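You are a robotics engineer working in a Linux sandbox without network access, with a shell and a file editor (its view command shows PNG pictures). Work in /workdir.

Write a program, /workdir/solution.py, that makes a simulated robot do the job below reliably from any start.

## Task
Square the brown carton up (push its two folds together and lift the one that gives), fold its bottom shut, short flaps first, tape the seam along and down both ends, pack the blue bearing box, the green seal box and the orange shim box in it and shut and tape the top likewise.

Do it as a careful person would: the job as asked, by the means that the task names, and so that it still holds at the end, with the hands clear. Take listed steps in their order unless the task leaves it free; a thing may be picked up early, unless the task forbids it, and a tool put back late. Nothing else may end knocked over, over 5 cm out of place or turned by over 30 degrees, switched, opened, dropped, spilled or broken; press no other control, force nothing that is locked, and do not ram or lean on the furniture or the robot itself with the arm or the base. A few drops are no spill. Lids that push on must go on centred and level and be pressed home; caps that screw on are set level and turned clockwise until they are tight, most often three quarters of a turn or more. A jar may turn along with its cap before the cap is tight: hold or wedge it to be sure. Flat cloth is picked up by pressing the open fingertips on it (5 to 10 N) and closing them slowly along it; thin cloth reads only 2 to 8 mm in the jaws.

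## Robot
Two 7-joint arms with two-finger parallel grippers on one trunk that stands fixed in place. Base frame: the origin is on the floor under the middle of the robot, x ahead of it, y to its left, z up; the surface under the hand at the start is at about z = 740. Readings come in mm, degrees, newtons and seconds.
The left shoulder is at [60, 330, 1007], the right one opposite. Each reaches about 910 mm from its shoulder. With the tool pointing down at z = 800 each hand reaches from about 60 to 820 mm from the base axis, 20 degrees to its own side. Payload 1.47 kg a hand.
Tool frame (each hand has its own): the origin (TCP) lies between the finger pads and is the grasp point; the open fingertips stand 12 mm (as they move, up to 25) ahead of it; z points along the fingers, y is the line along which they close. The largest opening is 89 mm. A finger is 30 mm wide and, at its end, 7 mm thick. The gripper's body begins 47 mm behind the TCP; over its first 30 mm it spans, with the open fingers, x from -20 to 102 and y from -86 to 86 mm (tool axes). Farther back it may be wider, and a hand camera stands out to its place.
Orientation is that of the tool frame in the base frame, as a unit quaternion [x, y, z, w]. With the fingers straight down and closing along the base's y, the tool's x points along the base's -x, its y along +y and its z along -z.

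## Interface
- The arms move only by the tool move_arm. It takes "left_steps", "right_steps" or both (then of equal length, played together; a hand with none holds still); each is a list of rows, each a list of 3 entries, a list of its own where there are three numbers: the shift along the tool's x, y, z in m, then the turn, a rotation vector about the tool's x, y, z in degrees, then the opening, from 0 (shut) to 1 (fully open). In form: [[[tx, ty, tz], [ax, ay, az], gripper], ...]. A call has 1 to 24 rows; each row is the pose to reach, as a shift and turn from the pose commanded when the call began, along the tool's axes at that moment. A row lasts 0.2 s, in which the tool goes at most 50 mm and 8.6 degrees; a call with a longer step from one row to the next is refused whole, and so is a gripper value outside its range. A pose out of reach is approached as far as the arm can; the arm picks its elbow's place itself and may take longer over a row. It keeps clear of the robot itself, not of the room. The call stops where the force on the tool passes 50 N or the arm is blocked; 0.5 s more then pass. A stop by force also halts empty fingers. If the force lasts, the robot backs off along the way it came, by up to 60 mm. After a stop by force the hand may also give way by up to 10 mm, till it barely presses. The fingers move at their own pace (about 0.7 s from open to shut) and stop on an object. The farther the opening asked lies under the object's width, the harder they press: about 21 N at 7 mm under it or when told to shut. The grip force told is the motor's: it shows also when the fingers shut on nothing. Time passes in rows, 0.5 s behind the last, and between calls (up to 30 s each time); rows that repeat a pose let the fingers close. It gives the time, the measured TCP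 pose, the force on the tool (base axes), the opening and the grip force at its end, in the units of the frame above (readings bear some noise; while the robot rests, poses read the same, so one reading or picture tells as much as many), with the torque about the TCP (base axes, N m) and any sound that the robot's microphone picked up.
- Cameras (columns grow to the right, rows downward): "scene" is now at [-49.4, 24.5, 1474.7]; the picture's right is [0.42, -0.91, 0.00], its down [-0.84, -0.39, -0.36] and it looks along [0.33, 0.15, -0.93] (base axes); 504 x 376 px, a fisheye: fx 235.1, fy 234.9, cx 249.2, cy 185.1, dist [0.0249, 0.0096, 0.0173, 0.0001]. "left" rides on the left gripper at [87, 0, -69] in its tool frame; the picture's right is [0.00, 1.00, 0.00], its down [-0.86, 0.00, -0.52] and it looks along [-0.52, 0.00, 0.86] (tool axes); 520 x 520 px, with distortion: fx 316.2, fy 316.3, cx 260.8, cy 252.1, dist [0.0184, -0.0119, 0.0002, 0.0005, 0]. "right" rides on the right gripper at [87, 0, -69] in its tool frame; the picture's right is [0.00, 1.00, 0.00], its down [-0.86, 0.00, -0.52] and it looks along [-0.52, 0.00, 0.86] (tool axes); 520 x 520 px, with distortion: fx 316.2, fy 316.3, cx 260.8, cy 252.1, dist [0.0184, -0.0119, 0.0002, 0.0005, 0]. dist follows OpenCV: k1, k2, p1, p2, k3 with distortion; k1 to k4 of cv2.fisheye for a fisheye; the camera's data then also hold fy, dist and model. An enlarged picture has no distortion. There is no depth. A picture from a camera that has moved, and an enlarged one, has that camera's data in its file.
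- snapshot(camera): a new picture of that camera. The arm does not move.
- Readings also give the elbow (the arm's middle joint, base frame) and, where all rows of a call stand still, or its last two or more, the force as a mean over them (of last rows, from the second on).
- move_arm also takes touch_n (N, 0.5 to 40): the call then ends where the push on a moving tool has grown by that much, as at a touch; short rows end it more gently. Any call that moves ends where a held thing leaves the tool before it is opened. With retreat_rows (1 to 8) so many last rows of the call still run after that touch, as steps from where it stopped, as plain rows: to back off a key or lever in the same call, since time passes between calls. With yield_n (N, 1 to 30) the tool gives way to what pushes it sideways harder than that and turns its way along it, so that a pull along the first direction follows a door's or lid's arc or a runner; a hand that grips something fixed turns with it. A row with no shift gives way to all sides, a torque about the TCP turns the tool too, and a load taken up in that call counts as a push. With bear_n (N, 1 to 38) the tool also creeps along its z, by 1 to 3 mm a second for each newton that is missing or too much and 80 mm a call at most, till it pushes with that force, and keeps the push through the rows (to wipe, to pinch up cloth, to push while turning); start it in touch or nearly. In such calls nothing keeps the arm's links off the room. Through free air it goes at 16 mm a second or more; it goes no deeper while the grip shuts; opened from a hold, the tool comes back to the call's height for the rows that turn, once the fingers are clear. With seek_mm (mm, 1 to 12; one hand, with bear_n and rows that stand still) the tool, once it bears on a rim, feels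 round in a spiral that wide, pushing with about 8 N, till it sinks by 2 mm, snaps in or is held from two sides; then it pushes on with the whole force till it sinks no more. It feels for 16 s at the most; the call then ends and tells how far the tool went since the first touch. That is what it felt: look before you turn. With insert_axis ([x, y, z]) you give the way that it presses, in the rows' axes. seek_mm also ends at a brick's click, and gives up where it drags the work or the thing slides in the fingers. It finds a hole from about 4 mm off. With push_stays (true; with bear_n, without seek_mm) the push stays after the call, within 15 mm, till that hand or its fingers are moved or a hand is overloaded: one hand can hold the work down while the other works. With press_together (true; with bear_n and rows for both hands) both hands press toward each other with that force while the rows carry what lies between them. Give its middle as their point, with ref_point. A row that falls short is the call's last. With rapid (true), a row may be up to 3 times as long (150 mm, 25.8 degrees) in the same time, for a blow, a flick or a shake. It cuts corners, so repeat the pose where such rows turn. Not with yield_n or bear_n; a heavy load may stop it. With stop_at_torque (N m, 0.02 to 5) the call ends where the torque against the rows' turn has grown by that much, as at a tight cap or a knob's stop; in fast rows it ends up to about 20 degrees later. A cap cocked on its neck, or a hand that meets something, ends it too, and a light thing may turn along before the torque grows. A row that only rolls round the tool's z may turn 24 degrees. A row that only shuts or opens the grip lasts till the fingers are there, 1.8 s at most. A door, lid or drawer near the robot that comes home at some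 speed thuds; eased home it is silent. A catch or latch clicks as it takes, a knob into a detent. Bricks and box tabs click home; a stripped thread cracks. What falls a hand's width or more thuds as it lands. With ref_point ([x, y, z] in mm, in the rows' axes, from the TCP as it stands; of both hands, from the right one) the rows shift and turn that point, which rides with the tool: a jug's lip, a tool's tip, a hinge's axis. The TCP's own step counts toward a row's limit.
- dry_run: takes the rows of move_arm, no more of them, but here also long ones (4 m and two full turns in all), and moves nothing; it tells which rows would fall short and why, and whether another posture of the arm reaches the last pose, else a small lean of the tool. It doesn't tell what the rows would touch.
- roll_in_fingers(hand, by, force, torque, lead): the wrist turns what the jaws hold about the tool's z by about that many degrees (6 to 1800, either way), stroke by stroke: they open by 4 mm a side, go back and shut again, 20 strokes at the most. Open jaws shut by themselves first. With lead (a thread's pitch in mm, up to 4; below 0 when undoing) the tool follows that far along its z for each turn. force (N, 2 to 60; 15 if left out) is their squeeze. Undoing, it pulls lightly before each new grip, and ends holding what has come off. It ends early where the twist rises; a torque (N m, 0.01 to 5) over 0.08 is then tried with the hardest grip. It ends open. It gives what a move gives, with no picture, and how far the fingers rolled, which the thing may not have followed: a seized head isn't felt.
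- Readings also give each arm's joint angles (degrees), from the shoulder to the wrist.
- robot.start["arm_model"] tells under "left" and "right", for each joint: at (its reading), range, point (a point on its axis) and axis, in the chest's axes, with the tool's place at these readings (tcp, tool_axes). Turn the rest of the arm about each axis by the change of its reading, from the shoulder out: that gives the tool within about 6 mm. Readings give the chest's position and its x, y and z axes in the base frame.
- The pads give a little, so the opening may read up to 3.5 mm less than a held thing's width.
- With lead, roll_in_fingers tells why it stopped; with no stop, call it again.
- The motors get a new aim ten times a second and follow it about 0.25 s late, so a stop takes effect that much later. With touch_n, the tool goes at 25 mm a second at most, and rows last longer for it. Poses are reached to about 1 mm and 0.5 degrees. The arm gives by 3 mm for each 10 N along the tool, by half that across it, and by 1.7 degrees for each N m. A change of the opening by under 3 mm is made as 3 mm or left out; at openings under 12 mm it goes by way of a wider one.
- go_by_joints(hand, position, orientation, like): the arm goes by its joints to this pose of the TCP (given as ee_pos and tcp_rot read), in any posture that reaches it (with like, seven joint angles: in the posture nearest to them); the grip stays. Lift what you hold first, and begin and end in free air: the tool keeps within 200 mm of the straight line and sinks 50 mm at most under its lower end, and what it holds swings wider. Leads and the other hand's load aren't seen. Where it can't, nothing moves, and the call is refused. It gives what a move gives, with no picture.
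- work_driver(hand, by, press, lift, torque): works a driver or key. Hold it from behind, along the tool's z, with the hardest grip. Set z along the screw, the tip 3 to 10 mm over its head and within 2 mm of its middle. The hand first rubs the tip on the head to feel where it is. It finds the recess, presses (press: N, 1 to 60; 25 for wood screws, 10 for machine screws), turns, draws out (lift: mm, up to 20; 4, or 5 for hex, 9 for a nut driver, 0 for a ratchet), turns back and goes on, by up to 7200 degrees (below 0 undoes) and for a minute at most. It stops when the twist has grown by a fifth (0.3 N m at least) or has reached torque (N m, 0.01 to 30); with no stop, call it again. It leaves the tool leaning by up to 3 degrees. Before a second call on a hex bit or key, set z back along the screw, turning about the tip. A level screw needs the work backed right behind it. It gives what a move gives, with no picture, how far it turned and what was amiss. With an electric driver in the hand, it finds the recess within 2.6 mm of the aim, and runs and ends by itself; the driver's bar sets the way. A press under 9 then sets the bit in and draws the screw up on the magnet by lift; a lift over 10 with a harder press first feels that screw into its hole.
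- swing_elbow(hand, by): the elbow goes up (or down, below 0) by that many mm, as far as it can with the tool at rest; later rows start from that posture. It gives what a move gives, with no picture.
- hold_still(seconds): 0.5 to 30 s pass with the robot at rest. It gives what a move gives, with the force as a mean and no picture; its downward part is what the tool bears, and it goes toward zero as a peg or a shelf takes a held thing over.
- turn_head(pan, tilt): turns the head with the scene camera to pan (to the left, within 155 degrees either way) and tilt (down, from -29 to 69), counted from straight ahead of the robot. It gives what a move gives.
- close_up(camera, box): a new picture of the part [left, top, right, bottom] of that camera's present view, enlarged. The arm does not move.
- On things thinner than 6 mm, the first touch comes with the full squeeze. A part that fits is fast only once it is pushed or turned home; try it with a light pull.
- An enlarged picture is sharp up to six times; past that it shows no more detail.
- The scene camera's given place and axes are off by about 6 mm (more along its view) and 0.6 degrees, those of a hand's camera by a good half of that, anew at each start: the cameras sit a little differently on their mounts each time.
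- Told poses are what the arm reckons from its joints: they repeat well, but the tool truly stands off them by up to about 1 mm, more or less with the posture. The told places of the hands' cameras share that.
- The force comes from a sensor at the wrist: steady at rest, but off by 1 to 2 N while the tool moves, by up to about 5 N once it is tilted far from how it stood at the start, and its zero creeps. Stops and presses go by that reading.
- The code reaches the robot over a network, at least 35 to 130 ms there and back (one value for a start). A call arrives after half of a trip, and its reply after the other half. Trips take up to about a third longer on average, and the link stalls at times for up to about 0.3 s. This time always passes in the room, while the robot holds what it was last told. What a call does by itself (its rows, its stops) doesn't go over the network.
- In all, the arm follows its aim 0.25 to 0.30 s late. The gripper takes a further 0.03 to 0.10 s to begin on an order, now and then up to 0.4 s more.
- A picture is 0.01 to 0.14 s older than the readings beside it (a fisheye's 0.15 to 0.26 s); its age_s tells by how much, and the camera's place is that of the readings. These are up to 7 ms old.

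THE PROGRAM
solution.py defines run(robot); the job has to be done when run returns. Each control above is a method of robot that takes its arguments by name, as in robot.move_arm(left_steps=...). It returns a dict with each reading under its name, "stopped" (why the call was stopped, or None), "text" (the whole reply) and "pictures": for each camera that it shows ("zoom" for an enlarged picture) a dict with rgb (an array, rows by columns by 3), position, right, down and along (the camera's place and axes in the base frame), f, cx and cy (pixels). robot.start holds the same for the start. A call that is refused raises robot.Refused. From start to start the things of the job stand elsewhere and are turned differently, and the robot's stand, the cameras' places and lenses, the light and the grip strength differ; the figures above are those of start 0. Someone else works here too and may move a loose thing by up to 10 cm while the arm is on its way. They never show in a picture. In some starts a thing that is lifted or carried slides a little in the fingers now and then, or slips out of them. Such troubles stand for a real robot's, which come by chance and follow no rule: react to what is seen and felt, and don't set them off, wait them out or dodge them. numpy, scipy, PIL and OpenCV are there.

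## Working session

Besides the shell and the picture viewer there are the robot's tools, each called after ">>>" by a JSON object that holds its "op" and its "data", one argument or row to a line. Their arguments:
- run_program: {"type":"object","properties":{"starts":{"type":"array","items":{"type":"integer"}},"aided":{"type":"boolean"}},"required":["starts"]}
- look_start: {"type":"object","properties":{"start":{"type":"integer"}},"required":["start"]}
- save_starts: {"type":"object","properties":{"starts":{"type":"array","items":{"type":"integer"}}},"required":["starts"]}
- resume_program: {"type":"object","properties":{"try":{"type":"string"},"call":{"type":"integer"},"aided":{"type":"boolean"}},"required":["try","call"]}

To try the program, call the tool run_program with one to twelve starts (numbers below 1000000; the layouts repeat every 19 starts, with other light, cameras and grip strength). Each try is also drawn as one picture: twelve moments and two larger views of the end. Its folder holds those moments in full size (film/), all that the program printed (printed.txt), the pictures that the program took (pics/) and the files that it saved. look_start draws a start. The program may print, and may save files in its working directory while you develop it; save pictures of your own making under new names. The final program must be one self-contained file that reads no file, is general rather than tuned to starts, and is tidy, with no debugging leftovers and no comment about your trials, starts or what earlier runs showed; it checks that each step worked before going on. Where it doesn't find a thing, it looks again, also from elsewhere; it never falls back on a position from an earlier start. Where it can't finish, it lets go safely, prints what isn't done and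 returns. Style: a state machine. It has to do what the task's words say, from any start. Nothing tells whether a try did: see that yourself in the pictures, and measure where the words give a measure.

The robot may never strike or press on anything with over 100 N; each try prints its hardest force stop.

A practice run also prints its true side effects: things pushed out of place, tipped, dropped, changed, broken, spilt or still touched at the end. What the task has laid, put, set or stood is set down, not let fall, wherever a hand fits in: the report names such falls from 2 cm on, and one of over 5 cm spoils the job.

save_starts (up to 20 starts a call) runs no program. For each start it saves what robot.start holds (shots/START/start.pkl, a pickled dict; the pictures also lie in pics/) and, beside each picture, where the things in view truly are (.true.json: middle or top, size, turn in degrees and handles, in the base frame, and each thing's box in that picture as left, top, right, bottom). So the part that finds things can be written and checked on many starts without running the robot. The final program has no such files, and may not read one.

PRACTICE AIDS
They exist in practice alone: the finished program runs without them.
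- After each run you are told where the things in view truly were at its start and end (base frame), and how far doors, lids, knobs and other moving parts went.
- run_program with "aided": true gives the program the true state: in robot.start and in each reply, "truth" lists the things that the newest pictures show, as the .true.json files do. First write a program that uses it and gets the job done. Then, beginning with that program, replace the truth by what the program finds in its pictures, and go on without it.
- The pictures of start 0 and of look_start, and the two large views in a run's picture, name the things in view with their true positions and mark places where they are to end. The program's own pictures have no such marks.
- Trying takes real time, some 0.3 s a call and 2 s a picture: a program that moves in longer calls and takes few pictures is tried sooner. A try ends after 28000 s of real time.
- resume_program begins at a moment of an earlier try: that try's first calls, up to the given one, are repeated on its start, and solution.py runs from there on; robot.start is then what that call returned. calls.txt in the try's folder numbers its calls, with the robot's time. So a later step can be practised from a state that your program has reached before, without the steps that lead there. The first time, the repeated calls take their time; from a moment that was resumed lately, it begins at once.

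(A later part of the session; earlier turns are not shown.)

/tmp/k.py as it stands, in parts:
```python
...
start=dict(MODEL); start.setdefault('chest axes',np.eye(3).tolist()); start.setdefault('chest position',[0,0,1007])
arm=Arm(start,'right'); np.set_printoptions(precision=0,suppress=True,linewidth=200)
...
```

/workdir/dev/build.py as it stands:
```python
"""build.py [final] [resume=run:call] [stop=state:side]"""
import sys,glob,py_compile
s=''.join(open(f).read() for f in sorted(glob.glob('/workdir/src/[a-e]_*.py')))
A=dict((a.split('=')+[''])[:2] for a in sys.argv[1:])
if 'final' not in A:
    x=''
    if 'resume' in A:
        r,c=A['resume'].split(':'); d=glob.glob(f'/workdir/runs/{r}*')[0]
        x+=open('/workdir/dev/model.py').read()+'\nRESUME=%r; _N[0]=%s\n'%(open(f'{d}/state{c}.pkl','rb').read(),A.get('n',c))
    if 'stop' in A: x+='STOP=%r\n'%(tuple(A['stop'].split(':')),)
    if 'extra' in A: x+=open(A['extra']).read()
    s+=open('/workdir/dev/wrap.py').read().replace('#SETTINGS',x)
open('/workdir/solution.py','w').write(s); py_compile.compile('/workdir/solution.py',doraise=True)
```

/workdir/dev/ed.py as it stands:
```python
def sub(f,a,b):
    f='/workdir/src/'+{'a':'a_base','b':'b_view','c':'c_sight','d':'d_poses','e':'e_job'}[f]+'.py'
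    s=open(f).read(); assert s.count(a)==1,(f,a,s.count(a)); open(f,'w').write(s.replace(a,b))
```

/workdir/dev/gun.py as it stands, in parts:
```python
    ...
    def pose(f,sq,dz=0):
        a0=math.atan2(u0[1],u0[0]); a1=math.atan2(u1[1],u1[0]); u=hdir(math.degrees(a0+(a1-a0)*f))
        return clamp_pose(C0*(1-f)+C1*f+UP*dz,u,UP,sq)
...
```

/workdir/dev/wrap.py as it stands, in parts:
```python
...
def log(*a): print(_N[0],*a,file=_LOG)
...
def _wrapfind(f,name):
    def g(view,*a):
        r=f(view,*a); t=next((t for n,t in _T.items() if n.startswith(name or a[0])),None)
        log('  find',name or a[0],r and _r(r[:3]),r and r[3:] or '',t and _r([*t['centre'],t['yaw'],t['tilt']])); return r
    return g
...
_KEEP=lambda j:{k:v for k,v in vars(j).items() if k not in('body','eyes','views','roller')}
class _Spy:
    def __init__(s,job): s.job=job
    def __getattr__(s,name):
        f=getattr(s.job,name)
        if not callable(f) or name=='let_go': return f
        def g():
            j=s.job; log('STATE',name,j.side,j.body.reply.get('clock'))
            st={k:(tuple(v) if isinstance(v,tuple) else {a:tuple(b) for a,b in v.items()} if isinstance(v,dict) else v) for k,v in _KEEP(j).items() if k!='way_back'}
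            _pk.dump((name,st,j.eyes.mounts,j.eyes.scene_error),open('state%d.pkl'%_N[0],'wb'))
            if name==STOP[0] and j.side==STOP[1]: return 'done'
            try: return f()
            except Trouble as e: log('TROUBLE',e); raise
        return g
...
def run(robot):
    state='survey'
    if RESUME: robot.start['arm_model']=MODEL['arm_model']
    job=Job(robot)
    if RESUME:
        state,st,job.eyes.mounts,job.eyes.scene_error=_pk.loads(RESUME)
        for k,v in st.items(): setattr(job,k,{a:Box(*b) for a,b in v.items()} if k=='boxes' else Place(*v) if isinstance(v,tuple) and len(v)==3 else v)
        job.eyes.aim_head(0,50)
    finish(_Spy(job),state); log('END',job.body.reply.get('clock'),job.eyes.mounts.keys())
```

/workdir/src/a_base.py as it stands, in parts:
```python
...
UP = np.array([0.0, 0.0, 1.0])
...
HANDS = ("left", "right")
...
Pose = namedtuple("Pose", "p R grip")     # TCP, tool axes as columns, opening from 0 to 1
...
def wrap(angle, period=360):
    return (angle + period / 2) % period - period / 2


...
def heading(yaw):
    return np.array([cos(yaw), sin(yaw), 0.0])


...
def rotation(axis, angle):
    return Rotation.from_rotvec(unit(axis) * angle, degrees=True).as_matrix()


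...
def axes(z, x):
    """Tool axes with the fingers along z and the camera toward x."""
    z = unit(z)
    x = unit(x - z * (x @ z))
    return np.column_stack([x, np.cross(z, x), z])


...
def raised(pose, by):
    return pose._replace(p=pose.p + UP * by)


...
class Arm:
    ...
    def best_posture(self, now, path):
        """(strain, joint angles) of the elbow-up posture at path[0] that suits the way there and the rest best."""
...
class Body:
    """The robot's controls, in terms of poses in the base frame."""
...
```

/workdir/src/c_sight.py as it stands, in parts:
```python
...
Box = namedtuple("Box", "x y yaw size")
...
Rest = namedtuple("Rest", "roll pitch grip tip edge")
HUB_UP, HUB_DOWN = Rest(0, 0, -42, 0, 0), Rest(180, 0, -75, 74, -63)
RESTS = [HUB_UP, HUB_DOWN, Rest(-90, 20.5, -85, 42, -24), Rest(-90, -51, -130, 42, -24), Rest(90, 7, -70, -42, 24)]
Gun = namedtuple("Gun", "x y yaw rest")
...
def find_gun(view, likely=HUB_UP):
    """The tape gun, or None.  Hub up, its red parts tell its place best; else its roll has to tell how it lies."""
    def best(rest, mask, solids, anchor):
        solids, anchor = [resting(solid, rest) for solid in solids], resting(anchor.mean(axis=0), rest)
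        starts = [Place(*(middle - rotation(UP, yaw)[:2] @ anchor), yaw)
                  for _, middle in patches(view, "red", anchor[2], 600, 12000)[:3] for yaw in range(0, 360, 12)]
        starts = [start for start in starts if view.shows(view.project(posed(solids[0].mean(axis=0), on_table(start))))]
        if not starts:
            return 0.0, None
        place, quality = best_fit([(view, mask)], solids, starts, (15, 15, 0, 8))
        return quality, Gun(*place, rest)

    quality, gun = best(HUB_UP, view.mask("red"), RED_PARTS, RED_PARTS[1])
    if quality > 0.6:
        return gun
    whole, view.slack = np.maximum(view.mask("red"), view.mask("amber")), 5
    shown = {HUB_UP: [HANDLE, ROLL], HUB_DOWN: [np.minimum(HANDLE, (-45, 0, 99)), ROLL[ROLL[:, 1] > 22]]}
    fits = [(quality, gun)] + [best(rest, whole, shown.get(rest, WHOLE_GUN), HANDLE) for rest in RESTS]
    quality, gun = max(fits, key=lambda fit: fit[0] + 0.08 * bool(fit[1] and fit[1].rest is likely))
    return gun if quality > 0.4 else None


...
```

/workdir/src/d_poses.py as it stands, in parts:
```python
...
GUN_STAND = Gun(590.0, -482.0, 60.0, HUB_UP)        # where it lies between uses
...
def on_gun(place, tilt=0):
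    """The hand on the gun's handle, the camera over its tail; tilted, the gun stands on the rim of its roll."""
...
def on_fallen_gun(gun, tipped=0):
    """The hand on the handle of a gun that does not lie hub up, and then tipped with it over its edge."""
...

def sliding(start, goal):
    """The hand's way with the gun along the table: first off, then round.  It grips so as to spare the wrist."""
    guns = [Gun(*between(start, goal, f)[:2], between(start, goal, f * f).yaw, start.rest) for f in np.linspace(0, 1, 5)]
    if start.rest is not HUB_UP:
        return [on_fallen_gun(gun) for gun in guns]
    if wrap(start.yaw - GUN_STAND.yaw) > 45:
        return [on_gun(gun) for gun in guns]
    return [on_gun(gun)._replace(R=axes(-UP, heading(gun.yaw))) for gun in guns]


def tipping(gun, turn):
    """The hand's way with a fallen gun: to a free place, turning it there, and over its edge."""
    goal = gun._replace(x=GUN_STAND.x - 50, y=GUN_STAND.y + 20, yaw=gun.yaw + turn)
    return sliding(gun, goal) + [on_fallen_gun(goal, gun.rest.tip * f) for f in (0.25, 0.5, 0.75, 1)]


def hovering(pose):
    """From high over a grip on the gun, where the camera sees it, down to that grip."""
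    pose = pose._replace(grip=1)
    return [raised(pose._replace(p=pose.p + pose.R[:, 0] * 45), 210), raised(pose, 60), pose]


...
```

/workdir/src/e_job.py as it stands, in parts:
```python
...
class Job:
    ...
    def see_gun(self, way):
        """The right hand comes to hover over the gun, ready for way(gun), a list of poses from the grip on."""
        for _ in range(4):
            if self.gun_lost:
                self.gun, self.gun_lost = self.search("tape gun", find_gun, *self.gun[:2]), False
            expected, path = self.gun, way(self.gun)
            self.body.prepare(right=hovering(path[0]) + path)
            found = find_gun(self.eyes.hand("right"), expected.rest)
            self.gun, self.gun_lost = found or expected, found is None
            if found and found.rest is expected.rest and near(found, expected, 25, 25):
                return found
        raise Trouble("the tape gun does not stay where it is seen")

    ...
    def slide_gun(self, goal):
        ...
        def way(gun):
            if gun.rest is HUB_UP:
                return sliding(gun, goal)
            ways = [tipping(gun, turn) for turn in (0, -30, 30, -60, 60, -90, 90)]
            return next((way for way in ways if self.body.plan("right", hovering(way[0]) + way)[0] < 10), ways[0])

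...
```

```bash
cd /workdir && sed -i 's/\.rest is not HUB_UP/.rest != HUB_UP/; s/\.rest is HUB_UP/.rest == HUB_UP/; s/found.rest is expected.rest/found.rest == expected.rest/; s/\.rest is likely/.rest == likely/' src/*.py && python3 - <<'E'
s=open('/workdir/dev/wrap.py').read()
s=s.replace("""    def g(view,*a):
        r=f(view,*a); t=""","""    def g(view,*a,**k):
        r=f(view,*a,**k); t=""")
s=s.replace("r and r[3:] or ''","r and tuple(r[3])[:3] or ''")
s=s.replace("""st={k:(tuple(v) if isinstance(v,tuple) else {a:tuple(b) for a,b in v.items()} if isinstance(v,dict) else v) for""","""st={k:_plain(v) for""")
s=s.replace("class _Spy:","""def _plain(v): return tuple(map(_plain,v)) if isinstance(v,tuple) else {a:_plain(b) for a,b in v.items()} if isinstance(v,dict) else v
_NOW=[None,None]
class _Spy:""")
s=s.replace("j=s.job; log('STATE'","j=s.job; _NOW[:]=name,j.side; log('STATE'")
s=s.replace("""{a:Box(*b) for a,b in v.items()} if k=='boxes' else Place""","""({a:Box(*b) for a,b in v.items()} if isinstance(v,dict) else {}) if k in('boxes','packed') else Gun(*v[:3],Rest(*v[3]) if v[3:] else HUB_UP) if k in('gun','gun_home') and v else Place""")
open('/workdir/dev/wrap.py','w').write(s)
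E
cat > dev/x_slip.py <<'E'
import random as _random
_RNG=[]; _DROPS=Counter(); HAZ={'right':1/75,'left':1/80}
_c3=Body.call
def _c4(s,name,**k):
    if not _RNG: _RNG.append(_random.Random(int(s.robot.start['right_ee_pos'][0]*70+s.robot.start['left_ee_pos'][1]*13)))
    for h in HANDS:
        rows=k.get(h+'_steps'); key=(h,_NOW[1]) if h=='right' else h
        if name=='move_arm' and rows and s.holds[h] and _NOW[0] in('lift_gun','lay_gun_down','pack','clear') and _DROPS[key]<(1 if h=='right' else 2) and not ('left_steps' in k and 'right_steps' in k):
            for i,row in enumerate(rows):
                z=(s.pose[h].p+s.pose[h].R@row[0]*1000)[2]
                if z>(870 if h=='right' else 805) and _RNG[0].random()<HAZ[h]:
                    _DROPS[key]+=1; log('INJECT',h,_NOW[0])
                    _c3(s,name,**{h+'_steps':rows[:i+1]}); o=[[0,0,0],[0,0,0]]
                    r=dict(_c3(s,name,**{h+'_steps':[o+[1 if h=='right' else min(1,row[2]+0.2)]]*8+[o+[row[2]]]*6}))
                    r['stopped']='the held thing left the tool'; return r
    return _c3(s,name,**k)
Body.call=_c4
E
python3 dev/build.py extra=dev/x_slip.py && cat > /tmp/k2.py <<'E'
exec(open('/tmp/k.py').read().split("if __name__")[0])
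now=np.array([30,-21,-30,104,-11,94,0.])
for ri in (1,2,3,4):
    out=[]
    for yaw in range(0,360,30):
        gun=Gun(640,-330,yaw,RESTS[ri]); r='--'
        for turn in (0,-30,30,-60,60,-90,90):
            w=tipping(gun,turn); st=arm.best_posture(now,hovering(w[0])+w)[0]
            if st<10: r=turn; break
        out.append(f'{yaw}:{r}')
    print(ri,*out)
print([ (yaw,round(arm.best_posture(now,hovering((w:=sliding(Gun(640,-330,yaw,HUB_UP),GUN_STAND))[0])+w)[0])) for yaw in range(0,360,20)])
E
python3 /tmp/k2.py
```

```text
1 0:-- 30:-30 60:-60 90:-90 120:60 150:-- 180:-- 210:-- 240:0 270:0 300:-30 330:-60
2 0:-- 30:0 60:0 90:-30 120:0 150:-- 180:-- 210:-- 240:0 270:0 300:0 330:-30
3 0:-- 30:-30 60:-60 90:-- 120:-- 150:-- 180:-- 210:-- 240:-- 270:-- 300:0 330:-30
4 0:-- 30:0 60:0 90:0 120:0 150:-- 180:-- 210:-- 240:-30 270:0 300:0 330:0Traceback (most recent call last):
  File "/tmp/k2.py", line 12, in <module>
    print([ (yaw,round(arm.best_posture(now,hovering((w:=sliding(Gun(640,-330,yaw,HUB_UP),GUN_STAND))[0])+w)[0])) for yaw in range(0,360,20)])
                 ~~~~~^^^^^^^^^^^^^^^^^^^^^^^^^^^^^^^^^^^^^^^^^^^^^^^^^^^^^^^^^^^^^^^^^^^^^^^^^^^^^^^^^^^^^^^^^^
OverflowError: cannot convert float infinity to integer
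```

```bash
cd /workdir && cat > /tmp/ed2.py <<'E'
exec(open('dev/ed.py').read())
sub('d','''def sliding(start, goal):''','''def reaching(pose):
    """A pose of the right hand, leant outward as far as the arm's reach calls for."""
    out = pose.p - (60, -330, 1007)
    for angle in range(0, 36, 3):
        R = rotation(np.cross(out, UP), angle) @ pose.R
        if np.linalg.norm(out - R[:, 2] * 200) < 660:
            break
    return Pose(pose.p + UP * 0.3 * angle, R, pose.grip)


def sliding(start, goal):''')
sub('d','''        return [on_fallen_gun(gun) for gun in guns]
    if wrap(start.yaw - GUN_STAND.yaw) > 45:
        return [on_gun(gun) for gun in guns]
    return [on_gun(gun)._replace(R=axes(-UP, heading(gun.yaw))) for gun in guns]
''','''        return [reaching(on_fallen_gun(gun)) for gun in guns]
    if wrap(start.yaw - GUN_STAND.yaw) > 45:
        return [reaching(on_gun(gun)) for gun in guns]
    return [reaching(on_gun(gun)._replace(R=axes(-UP, heading(gun.yaw)))) for gun in guns]
''')
sub('d','''[raised(pose._replace(p=pose.p + pose.R[:, 0] * 45), 210), raised(pose, 60), pose]''','''[reaching(raised(pose._replace(p=pose.p + pose.R[:, 0] * 45), 210)), raised(pose, 45), pose]''')
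E
python3 /tmp/ed2.py; sed -i 's/round(arm.best/np.round(arm.best/' /tmp/k2.py; for p in 640,-330 740,-500; do sed -i -E "s/Gun\([0-9]+,-[0-9]+,/Gun($p,/g" /tmp/k2.py; python3 /tmp/k2.py | sed 's/np.float64//g'; done
```

```text
1 0:-- 30:-30 60:-60 90:-90 120:60 150:30 180:0 210:0 240:0 270:0 300:-30 330:-60
2 0:-- 30:0 60:0 90:-30 120:0 150:0 180:0 210:0 240:0 270:0 300:0 330:-30
3 0:-- 30:-30 60:-60 90:-90 120:60 150:30 180:0 210:0 240:0 270:0 300:0 330:-30
4 0:-- 30:0 60:0 90:0 120:0 150:0 180:0 210:0 240:-30 270:0 300:0 330:0
[(0, np.int64(0)), (20, np.int64(0)), (40, np.int64(0)), (60, np.int64(0)), (80, np.int64(0)), (100, np.int64(0)), (120, np.int64(0)), (140, np.int64(0)), (160, np.int64(0)), (180, np.int64(0)), (200, np.int64(0)), (220, np.int64(0)), (240, (inf)), (260, np.int64(0)), (280, np.int64(0)), (300, np.int64(0)), (320, np.int64(0)), (340, np.int64(0))]
1 0:0 30:-30 60:-60 90:-90 120:60 150:30 180:0 210:0 240:0 270:0 300:-30 330:-60
2 0:0 30:0 60:0 90:-30 120:0 150:0 180:0 210:0 240:0 270:0 300:0 330:-30
3 0:0 30:-30 60:-60 90:-90 120:60 150:30 180:0 210:0 240:0 270:0 300:0 330:-60
4 0:0 30:0 60:0 90:0 120:0 150:0 180:0 210:0 240:-30 270:0 300:0 330:0
[(0, np.int64(0)), (20, np.int64(0)), (40, np.int64(0)), (60, np.int64(0)), (80, np.int64(0)), (100, np.int64(0)), (120, np.int64(0)), (140, np.int64(0)), (160, np.int64(0)), (180, np.int64(0)), (200, np.int64(0)), (220, np.int64(0)), (240, (inf)), (260, np.int64(0)), (280, np.int64(0)), (300, np.int64(0)), (320, np.int64(0)), (340, np.int64(0))]
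```

```bash
cd /workdir && wc -l src/*.py && cat dev/x_slip.py && cat dev/build.py && cat src/a_base.py
```

```text
  382 src/a_base.py
  131 src/b_view.py
  218 src/c_sight.py
  227 src/d_poses.py
  699 src/e_job.py
 1657 total
import random as _random
_RNG=[]; _DROPS=Counter(); HAZ={'right':1/75,'left':1/80}
_c3=Body.call
def _c4(s,name,**k):
    if not _RNG: _RNG.append(_random.Random(int(s.robot.start['right_ee_pos'][0]*70+s.robot.start['left_ee_pos'][1]*13)))
    for h in HANDS:
        rows=k.get(h+'_steps'); key=(h,_NOW[1]) if h=='right' else h
        if name=='move_arm' and rows and s.holds[h] and _NOW[0] in('lift_gun','lay_gun_down','pack','clear') and _DROPS[key]<(1 if h=='right' else 2) and not ('left_steps' in k and 'right_steps' in k):
            for i,row in enumerate(rows):
                z=(s.pose[h].p+s.pose[h].R@row[0]*1000)[2]
                if z>(870 if h=='right' else 805) and _RNG[0].random()<HAZ[h]:
                    _DROPS[key]+=1; log('INJECT',h,_NOW[0])
                    _c3(s,name,**{h+'_steps':rows[:i+1]}); o=[[0,0,0],[0,0,0]]
                    r=dict(_c3(s,name,**{h+'_steps':[o+[1 if h=='right' else min(1,row[2]+0.2)]]*8+[o+[row[2]]]*6}))
                    r['stopped']='the held thing left the tool'; return r
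    return _c3(s,name,**k)
Body.call=_c4
"""build.py [final] [resume=run:call] [stop=state:side]"""
import sys,glob,py_compile
s=''.join(open(f).read() for f in sorted(glob.glob('/workdir/src/[a-e]_*.py')))
A=dict((a.split('=')+[''])[:2] for a in sys.argv[1:])
if 'final' not in A:
    x=''
    if 'resume' in A:
        r,c=A['resume'].split(':'); d=glob.glob(f'/workdir/runs/{r}*')[0]
        x+=open('/workdir/dev/model.py').read()+'\nRESUME=%r; _N[0]=%s\n'%(open(f'{d}/state{c}.pkl','rb').read(),A.get('n',c))
    if 'stop' in A: x+='STOP=%r\n'%(tuple(A['stop'].split(':')),)
    if 'extra' in A: x+=open(A['extra']).read()
    s+=open('/workdir/dev/wrap.py').read().replace('#SETTINGS',x)
open('/workdir/solution.py','w').write(s); py_compile.compile('/workdir/solution.py',doraise=True)
"""Erect the carton, tape its bottom, pack three boxes in it and tape its top.

Lengths are in mm, angles in degrees, forces in N, all in the base frame unless said otherwise.
"""
import math
from collections import Counter, namedtuple

import cv2
import numpy as np
from scipy.spatial.transform import Rotation

UP = np.array([0.0, 0.0, 1.0])
TABLE = 740.0
HANDS = ("left", "right")
FULL_OPENING = 88.9

Pose = namedtuple("Pose", "p R grip")     # TCP, tool axes as columns, opening from 0 to 1
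Place = namedtuple("Place", "x y yaw")    # of a thing on the table


class Trouble(Exception):
    """A step did not work; it may be tried again."""


class Redirect(Exception):
    """The carton is seen at another stage of the job; the argument is the state that goes on from there."""


# ---------------------------------------------------------------- geometry

def sin(angle):
    return math.sin(math.radians(angle))


def cos(angle):
    return math.cos(math.radians(angle))


def wrap(angle, period=360):
    return (angle + period / 2) % period - period / 2


def unit(v):
    return np.asarray(v, float) / np.linalg.norm(v)


def heading(yaw):
    return np.array([cos(yaw), sin(yaw), 0.0])


def at(place, z):
    return np.array([place.x, place.y, z], float)


def apart(a, b):
    return math.hypot(a[0] - b[0], a[1] - b[1])


def near(a, b, mm, degrees):
    return apart(a, b) < mm and abs(wrap(a.yaw - b.yaw)) < degrees


def between(a, b, f):
    return Place(a.x + (b.x - a.x) * f, a.y + (b.y - a.y) * f, a.yaw + wrap(b.yaw - a.yaw) * f)


def rotation(axis, angle):
    return Rotation.from_rotvec(unit(axis) * angle, degrees=True).as_matrix()


def turn_between(first, second):
    """Rotation vector from one orientation to another, in the first one's axes."""
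    return Rotation.from_matrix(first.T @ second).as_rotvec(degrees=True)


def axes(z, x):
    """Tool axes with the fingers along z and the camera toward x."""
    z = unit(z)
    x = unit(x - z * (x @ z))
    return np.column_stack([x, np.cross(z, x), z])


def leaning(toward, angle):
    """Tool axes with the fingers pointing down and by `angle` toward a level direction, the camera behind."""
    return axes(toward * sin(angle) - UP * cos(angle), -toward)


def raised(pose, by):
    return pose._replace(p=pose.p + UP * by)


def backed(pose, by):
    return pose._replace(p=pose.p - pose.R[:, 2] * by)


def tip_reach(grip):
    """How far the fingertips stand ahead of the TCP; they swing on links of 55 mm."""
    return math.sqrt(55 ** 2 - (grip * FULL_OPENING / 2 - 8.2) ** 2) - 30.1


def tips_at(point, R, grip):
    return Pose(point - R[:, 2] * tip_reach(grip), R, grip)


def edge_at(point, R, grip):
    """The pose with the fingertips' leading edge (away from the camera) at a point."""
    return tips_at(point + R[:, 0] * 15, R, grip)


def tips_on(point, normal, R, grip, gap=0.0):
    """The pose whose fingertips just touch a plane (or stand `gap` off it), their middle over a point."""
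    reach = 13.5 * abs(normal @ R[:, 0]) + (grip * FULL_OPENING / 2 + 5) * abs(normal @ R[:, 1])
    return tips_at(point + normal * (gap + reach), R, grip)


def subdivide(starts, paths, step, turn):
    """Cuts paths that are played together into rows of at most `step` mm and `turn` degrees."""
    rows = [[] for _ in paths]
    for i in range(max(len(path) for path in paths)):
        goals = [path[min(i, len(path) - 1)] for path in paths]
        turns = [turn_between(a.R, b.R) for a, b in zip(starts, goals)]
        count = math.ceil(max(1, max(np.linalg.norm(b.p - a.p) for a, b in zip(starts, goals)) / step,
                              max(np.linalg.norm(t) for t in turns) / turn))
        for out, a, b, t in zip(rows, starts, goals, turns):
            for f in np.linspace(0, 1, count + 1)[1:]:
                R = a.R @ Rotation.from_rotvec(t * f, degrees=True).as_matrix()
                out.append(Pose(a.p + (b.p - a.p) * f, R, b.grip))
        starts = goals
    return rows


# ---------------------------------------------------------------- arm model

class Arm:
    """Kinematics of one arm, to foresee its posture along a path."""

    ELBOW_LIMIT = 403.0     # nothing keeps the left elbow off the wall beside it, so it stays within this y
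    PLAIN = np.array([0.0, -17, 0, 105, 0, 88, 0])      # the hand high before its shoulder, pointing down

    def __init__(self, start, hand):
        model = start["arm_model"][hand]
        chest, origin = np.array(start["chest axes"], float).T, np.array(start["chest position"], float)
        self.side = 1 if hand == "left" else -1
        self.zero = np.array(model["at"], float)
        self.low, self.high = np.array(model["range"], float).T
        self.points = np.array(model["point"], float) @ chest.T + origin
        self.axes = np.array([unit(a) for a in model["axis"]]) @ chest.T
        self.tcp = chest @ np.array(model["tcp"], float) + origin
        self.tool = Rotation.from_matrix(chest @ np.array(model["tool_axes"], float).T).as_matrix()

    def forward(self, q):
        """TCP, tool axes, and each joint's point and axis."""
        turns = Rotation.from_rotvec(self.axes * np.radians(q - self.zero)[:, None]).as_matrix()
        R, t, points, spins = np.eye(3), np.zeros(3), np.zeros((7, 3)), np.zeros((7, 3))
        for i in range(7):
            points[i], spins[i] = R @ self.points[i] + t, R @ self.axes[i]
            R = R @ turns[i]
            t = points[i] - R @ self.points[i]
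        return R @ self.tcp + t, R @ self.tool, points, spins

    def solve(self, pose, q, rounds=12, elbow_y=None):
        """Joint angles for a pose by the least joint motion, as the arm does it, or None."""
        for _ in range(rounds):
            p, R, points, spins = self.forward(q)
            error = np.r_[(pose.p - p) / 200, Rotation.from_matrix(pose.R @ R.T).as_rotvec()]
            J = np.vstack([np.cross(spins, p - points).T / 200, spins.T])
            if elbow_y is not None:
                error = np.r_[error, (elbow_y - points[3, 1]) / 400]
                J = np.vstack([J, np.r_[np.cross(spins[:3], points[3] - points[:3])[:, 1] / 400, np.zeros(4)]])
            if np.abs(error).max() < 3e-3:
                return q
            change = J.T @ np.linalg.solve(J @ J.T + 1e-3 * np.eye(len(J)), error)
            q = np.clip(q + np.degrees(change * min(1, 0.4 / np.abs(change).max())), self.low, self.high)
        return None

    def elbow_out(self, q):
        _, _, points, spins = self.forward(q)
        return points[3, 1] + 65 * spins[3, 1]

    def strain(self, q, elbow_limit):
        """Zero for a posture that is short of a stretch and clear of the joints' ends, the wall and the table."""
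        margin = np.minimum(q - self.low, self.high - q).min()
        wall = max(0, self.elbow_out(q) - elbow_limit) if self.side > 0 else 0
        return 4 * (max(0, 7 - margin) + max(0, 46 - q[3]) + wall) + max(0, 1030 - self.forward(q)[2][3, 2])

    def sag(self, q, goal, start):
        """How far the tool hangs too low on a way by the joints; the leaflet stands tall at the table's back."""
        p, first = self.forward(q)[0], self.forward(start)[0]
        floor = 1040 if p[0] > max(goal.p[0], first[0], 620) + 20 else min(goal.p[2], first[2], 980) - 15
        return max(0, floor - p[2])

    def foresee(self, q, path):
        """The worst strain along a path of poses, from the joint angles q on."""
        limit = max(self.ELBOW_LIMIT, self.elbow_out(q) + 0.5)
        worst = 0.0
        for pose in subdivide([Pose(*self.forward(q)[:2], 0)], [path], 30, 7)[0]:
            q = self.solve(pose, q)
            if q is None:
                return math.inf
            worst = max(worst, self.strain(q, limit))
        return worst

    def best_posture(self, now, path):
        """(strain, joint angles) of the elbow-up posture at path[0] that suits the way there and the rest best."""
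        shoulder = self.points[0]
        wrist = path[0].p - path[0].R[:, 2] * 200 - shoulder
        bearing = -self.side * math.degrees(math.atan2(wrist[1], wrist[0]))
        limit = max(self.ELBOW_LIMIT, self.elbow_out(now) + 0.5)
        best = (math.inf, math.inf, None)
        for roll in (-110, 0, 110):
            plain = self.solve(path[0], np.array([bearing, 10, 0, 100, 0, 70, roll], float), 40)
            if plain is None or plain[5] < 0:
                continue
            elbow = self.forward(plain)[2][3, 1]
            for inward in (0, 30, 60, 100, -40):
                q = self.solve(path[0], plain, 40, elbow - self.side * inward)
                if q is None:
                    continue
                way = [now + (q - now) * f for f in np.linspace(0.1, 1, 10)]
                strain = max(self.strain(part, limit) + self.sag(part, path[0], now) for part in way)
                strain = max(strain, self.strain(q, self.ELBOW_LIMIT))
                cost = 0.03 * abs(q[2]) + 0.01 * abs(q[6] - now[6])
                if strain + cost < best[0]:
                    strain = max(strain, self.foresee(q, path))
                    if strain + cost < best[0]:
                        best = (strain + cost, strain, q)
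        return best[1:]


# ---------------------------------------------------------------- motion

class Body:
    """The robot's controls, in terms of poses in the base frame."""

    def __init__(self, robot):
        self.robot = robot
        self.reply = robot.start
        self.arms = {hand: Arm(robot.start, hand) for hand in HANDS}
        self.pose = {hand: self.measured(hand)._replace(grip=self.width(hand) / FULL_OPENING) for hand in HANDS}
        self.holds = dict.fromkeys(HANDS, False)
        self.heard = ""

    def call(self, name, **arguments):
        try:
            reply = getattr(self.robot, name)(**arguments)
        except self.robot.Refused as refusal:
            raise Trouble(f"{name} was refused: {refusal}") from None
        if "left_ee_pos" in reply:
            self.reply = reply
        self.heard += str(reply.get("heard") or "")
        return reply

    def measured(self, hand):
        return Pose(np.array(self.reply[hand + "_ee_pos"], float),
                    Rotation.from_quat(self.reply[hand + "_tcp_rot"]).as_matrix(), None)

    def joints(self, hand):
        return np.array(self.reply[hand + "_joint angles"], float)

    def force(self, hand):
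        return np.array(self.reply[hand + "_wrist_force"], float)

    def width(self, hand):
        return min(FULL_OPENING, self.reply[hand + "_width"])

    def settle(self, *hands):
        """Takes the measured pose as the commanded one."""
        for hand in hands:
            self.pose[hand] = self.measured(hand)._replace(grip=self.pose[hand].grip)

    def move(self, step=45, turn=8, dwell=0, touch=None, **paths):
        """Plays lists of poses (left=..., right=...) together; True if it ended at a touch of `touch` N."""
        hands = list(paths)
        rows = subdivide([self.pose[hand] for hand in hands], list(paths.values()), step, turn)
        rows = {hand: poses + poses[-1:] * dwell for hand, poses in zip(hands, rows)}
        while rows[hands[0]]:
            left = len(rows[hands[0]])
            count = math.ceil(left / math.ceil(left / 24))
            arguments = {} if touch is None else {"touch_n": touch}
            for hand in hands:
                base = self.pose[hand]
                arguments[hand + "_steps"] = [
                    [(base.R.T @ (row.p - base.p) / 1000).tolist(), turn_between(base.R, row.R).tolist(),
                     float(row.grip)] for row in rows[hand][:count]]
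            reply = self.call("move_arm", **arguments)
            for hand in hands:
                self.pose[hand] = rows[hand][count - 1]
            why = reply["stopped"]
            if why or "out of reach" in reply["text"]:
                self.settle(*hands)
                if not why:
                    raise Trouble("a pose was out of reach")
                if touch is not None and "as was asked" in why:
                    return True
                if "left the tool" not in why:
                    raise Trouble(why)
                self.check_holds()
                count = max(1, min(range(count), key=lambda i: sum(self.off(hand, rows[hand][i]) for hand in hands)))
            rows = {hand: poses[count:] for hand, poses in rows.items()}
        self.check_holds()
        return False

    def both(self, pairs, **options):
        return self.move(left=[pair[0] for pair in pairs], right=[pair[1] for pair in pairs], **options)

    def approach(self, **paths):
        """Moves through air that ought to be free, slowly enough to stop at a touch."""
        if self.move(**paths, step=15, touch=8):
            raise Trouble("a hand met something on its way")

    def approach_both(self, pairs):
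        self.approach(left=[pair[0] for pair in pairs], right=[pair[1] for pair in pairs])

    def off(self, hand, pose):
        now = self.pose[hand]
        return np.linalg.norm(pose.p - now.p) + 3 * np.linalg.norm(turn_between(now.R, pose.R))

    def check_holds(self):
        for hand in HANDS:
            if self.holds[hand] and self.width(hand) < self.holds[hand] - 5:
                self.holds[hand] = False
                raise Trouble(f"what the {hand} hand held has slipped out")

    def set_grip(self, hand, grip):
        self.move(**{hand: [self.pose[hand]._replace(grip=grip)]}, dwell=3)

    def go_by_joints(self, hand, posture, pose=None, splits=2):
        """Goes to a posture, or to a pose in about that posture.  A way that is refused is tried in halves."""
        p, R = (pose or self.arms[hand].forward(posture))[:2]
        try:
            reply = self.call("go_by_joints", hand=hand, position=p.tolist(), like=posture.tolist(),
                              orientation=Rotation.from_matrix(R).as_quat().tolist())
        except Trouble:
            if not splits:
                raise
            self.go_by_joints(hand, (self.joints(hand) + posture) / 2, None, splits - 1)
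            return self.go_by_joints(hand, posture, pose, splits - 1)
        self.settle(hand)
        if reply["stopped"]:
            raise Trouble(reply["stopped"])
        self.check_holds()

    def swivel(self, hand, posture):
        """Brings the elbow round to where it is in a posture, with the tool at rest."""
        if abs(self.joints(hand)[2] - posture[2]) > 12:
            self.go_by_joints(hand, posture, self.pose[hand])

    def unwind(self, hand):
        """Gets out of any posture: the arm goes up first, then the wrist turns the fingers down."""
        self.go_by_joints(hand, np.r_[Arm.PLAIN[:4], self.joints(hand)[4:]])
        self.go_by_joints(hand, Arm.PLAIN)

    def plan(self, hand, path):
        """(strain, posture to take first or None) for following a path of poses."""
        arm, now = self.arms[hand], self.joints(hand)
        direct = arm.foresee(now, path)
        awkward = now[5] < 0 or abs(now[2]) > 50 or arm.strain(now, Arm.ELBOW_LIMIT) > 0
        if direct > 0 or awkward or np.linalg.norm(turn_between(self.pose[hand].R, path[0].R)) > 120:
            strain, posture = arm.best_posture(now, path)
            if strain <= direct + 5:
                return strain, posture
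        return direct, None

    def prepare(self, **paths):
        """Takes each hand through free air to its path's first pose, in a posture that can follow the rest."""
        for hand, path in paths.items():
            strain, posture = self.plan(hand, path)
            if strain > 40 and np.abs(self.joints(hand) - Arm.PLAIN).max() > 10:
                self.unwind(hand)
                strain, posture = self.plan(hand, path)
            if strain > 40:
                raise Trouble(f"the {hand} arm has no posture for the way")
            if posture is not None:
                self.go_by_joints(hand, posture, path[0])
        far = {hand: path[:1] for hand, path in paths.items()
               if self.off(hand, path[0]) > 3 or abs(path[0].grip - self.pose[hand].grip) > 0.01}
        if far:
            self.move(**far, dwell=1)
            self.settle(*far)

    def prepare_both(self, pairs):
        self.prepare(left=[pair[0] for pair in pairs], right=[pair[1] for pair in pairs])
```

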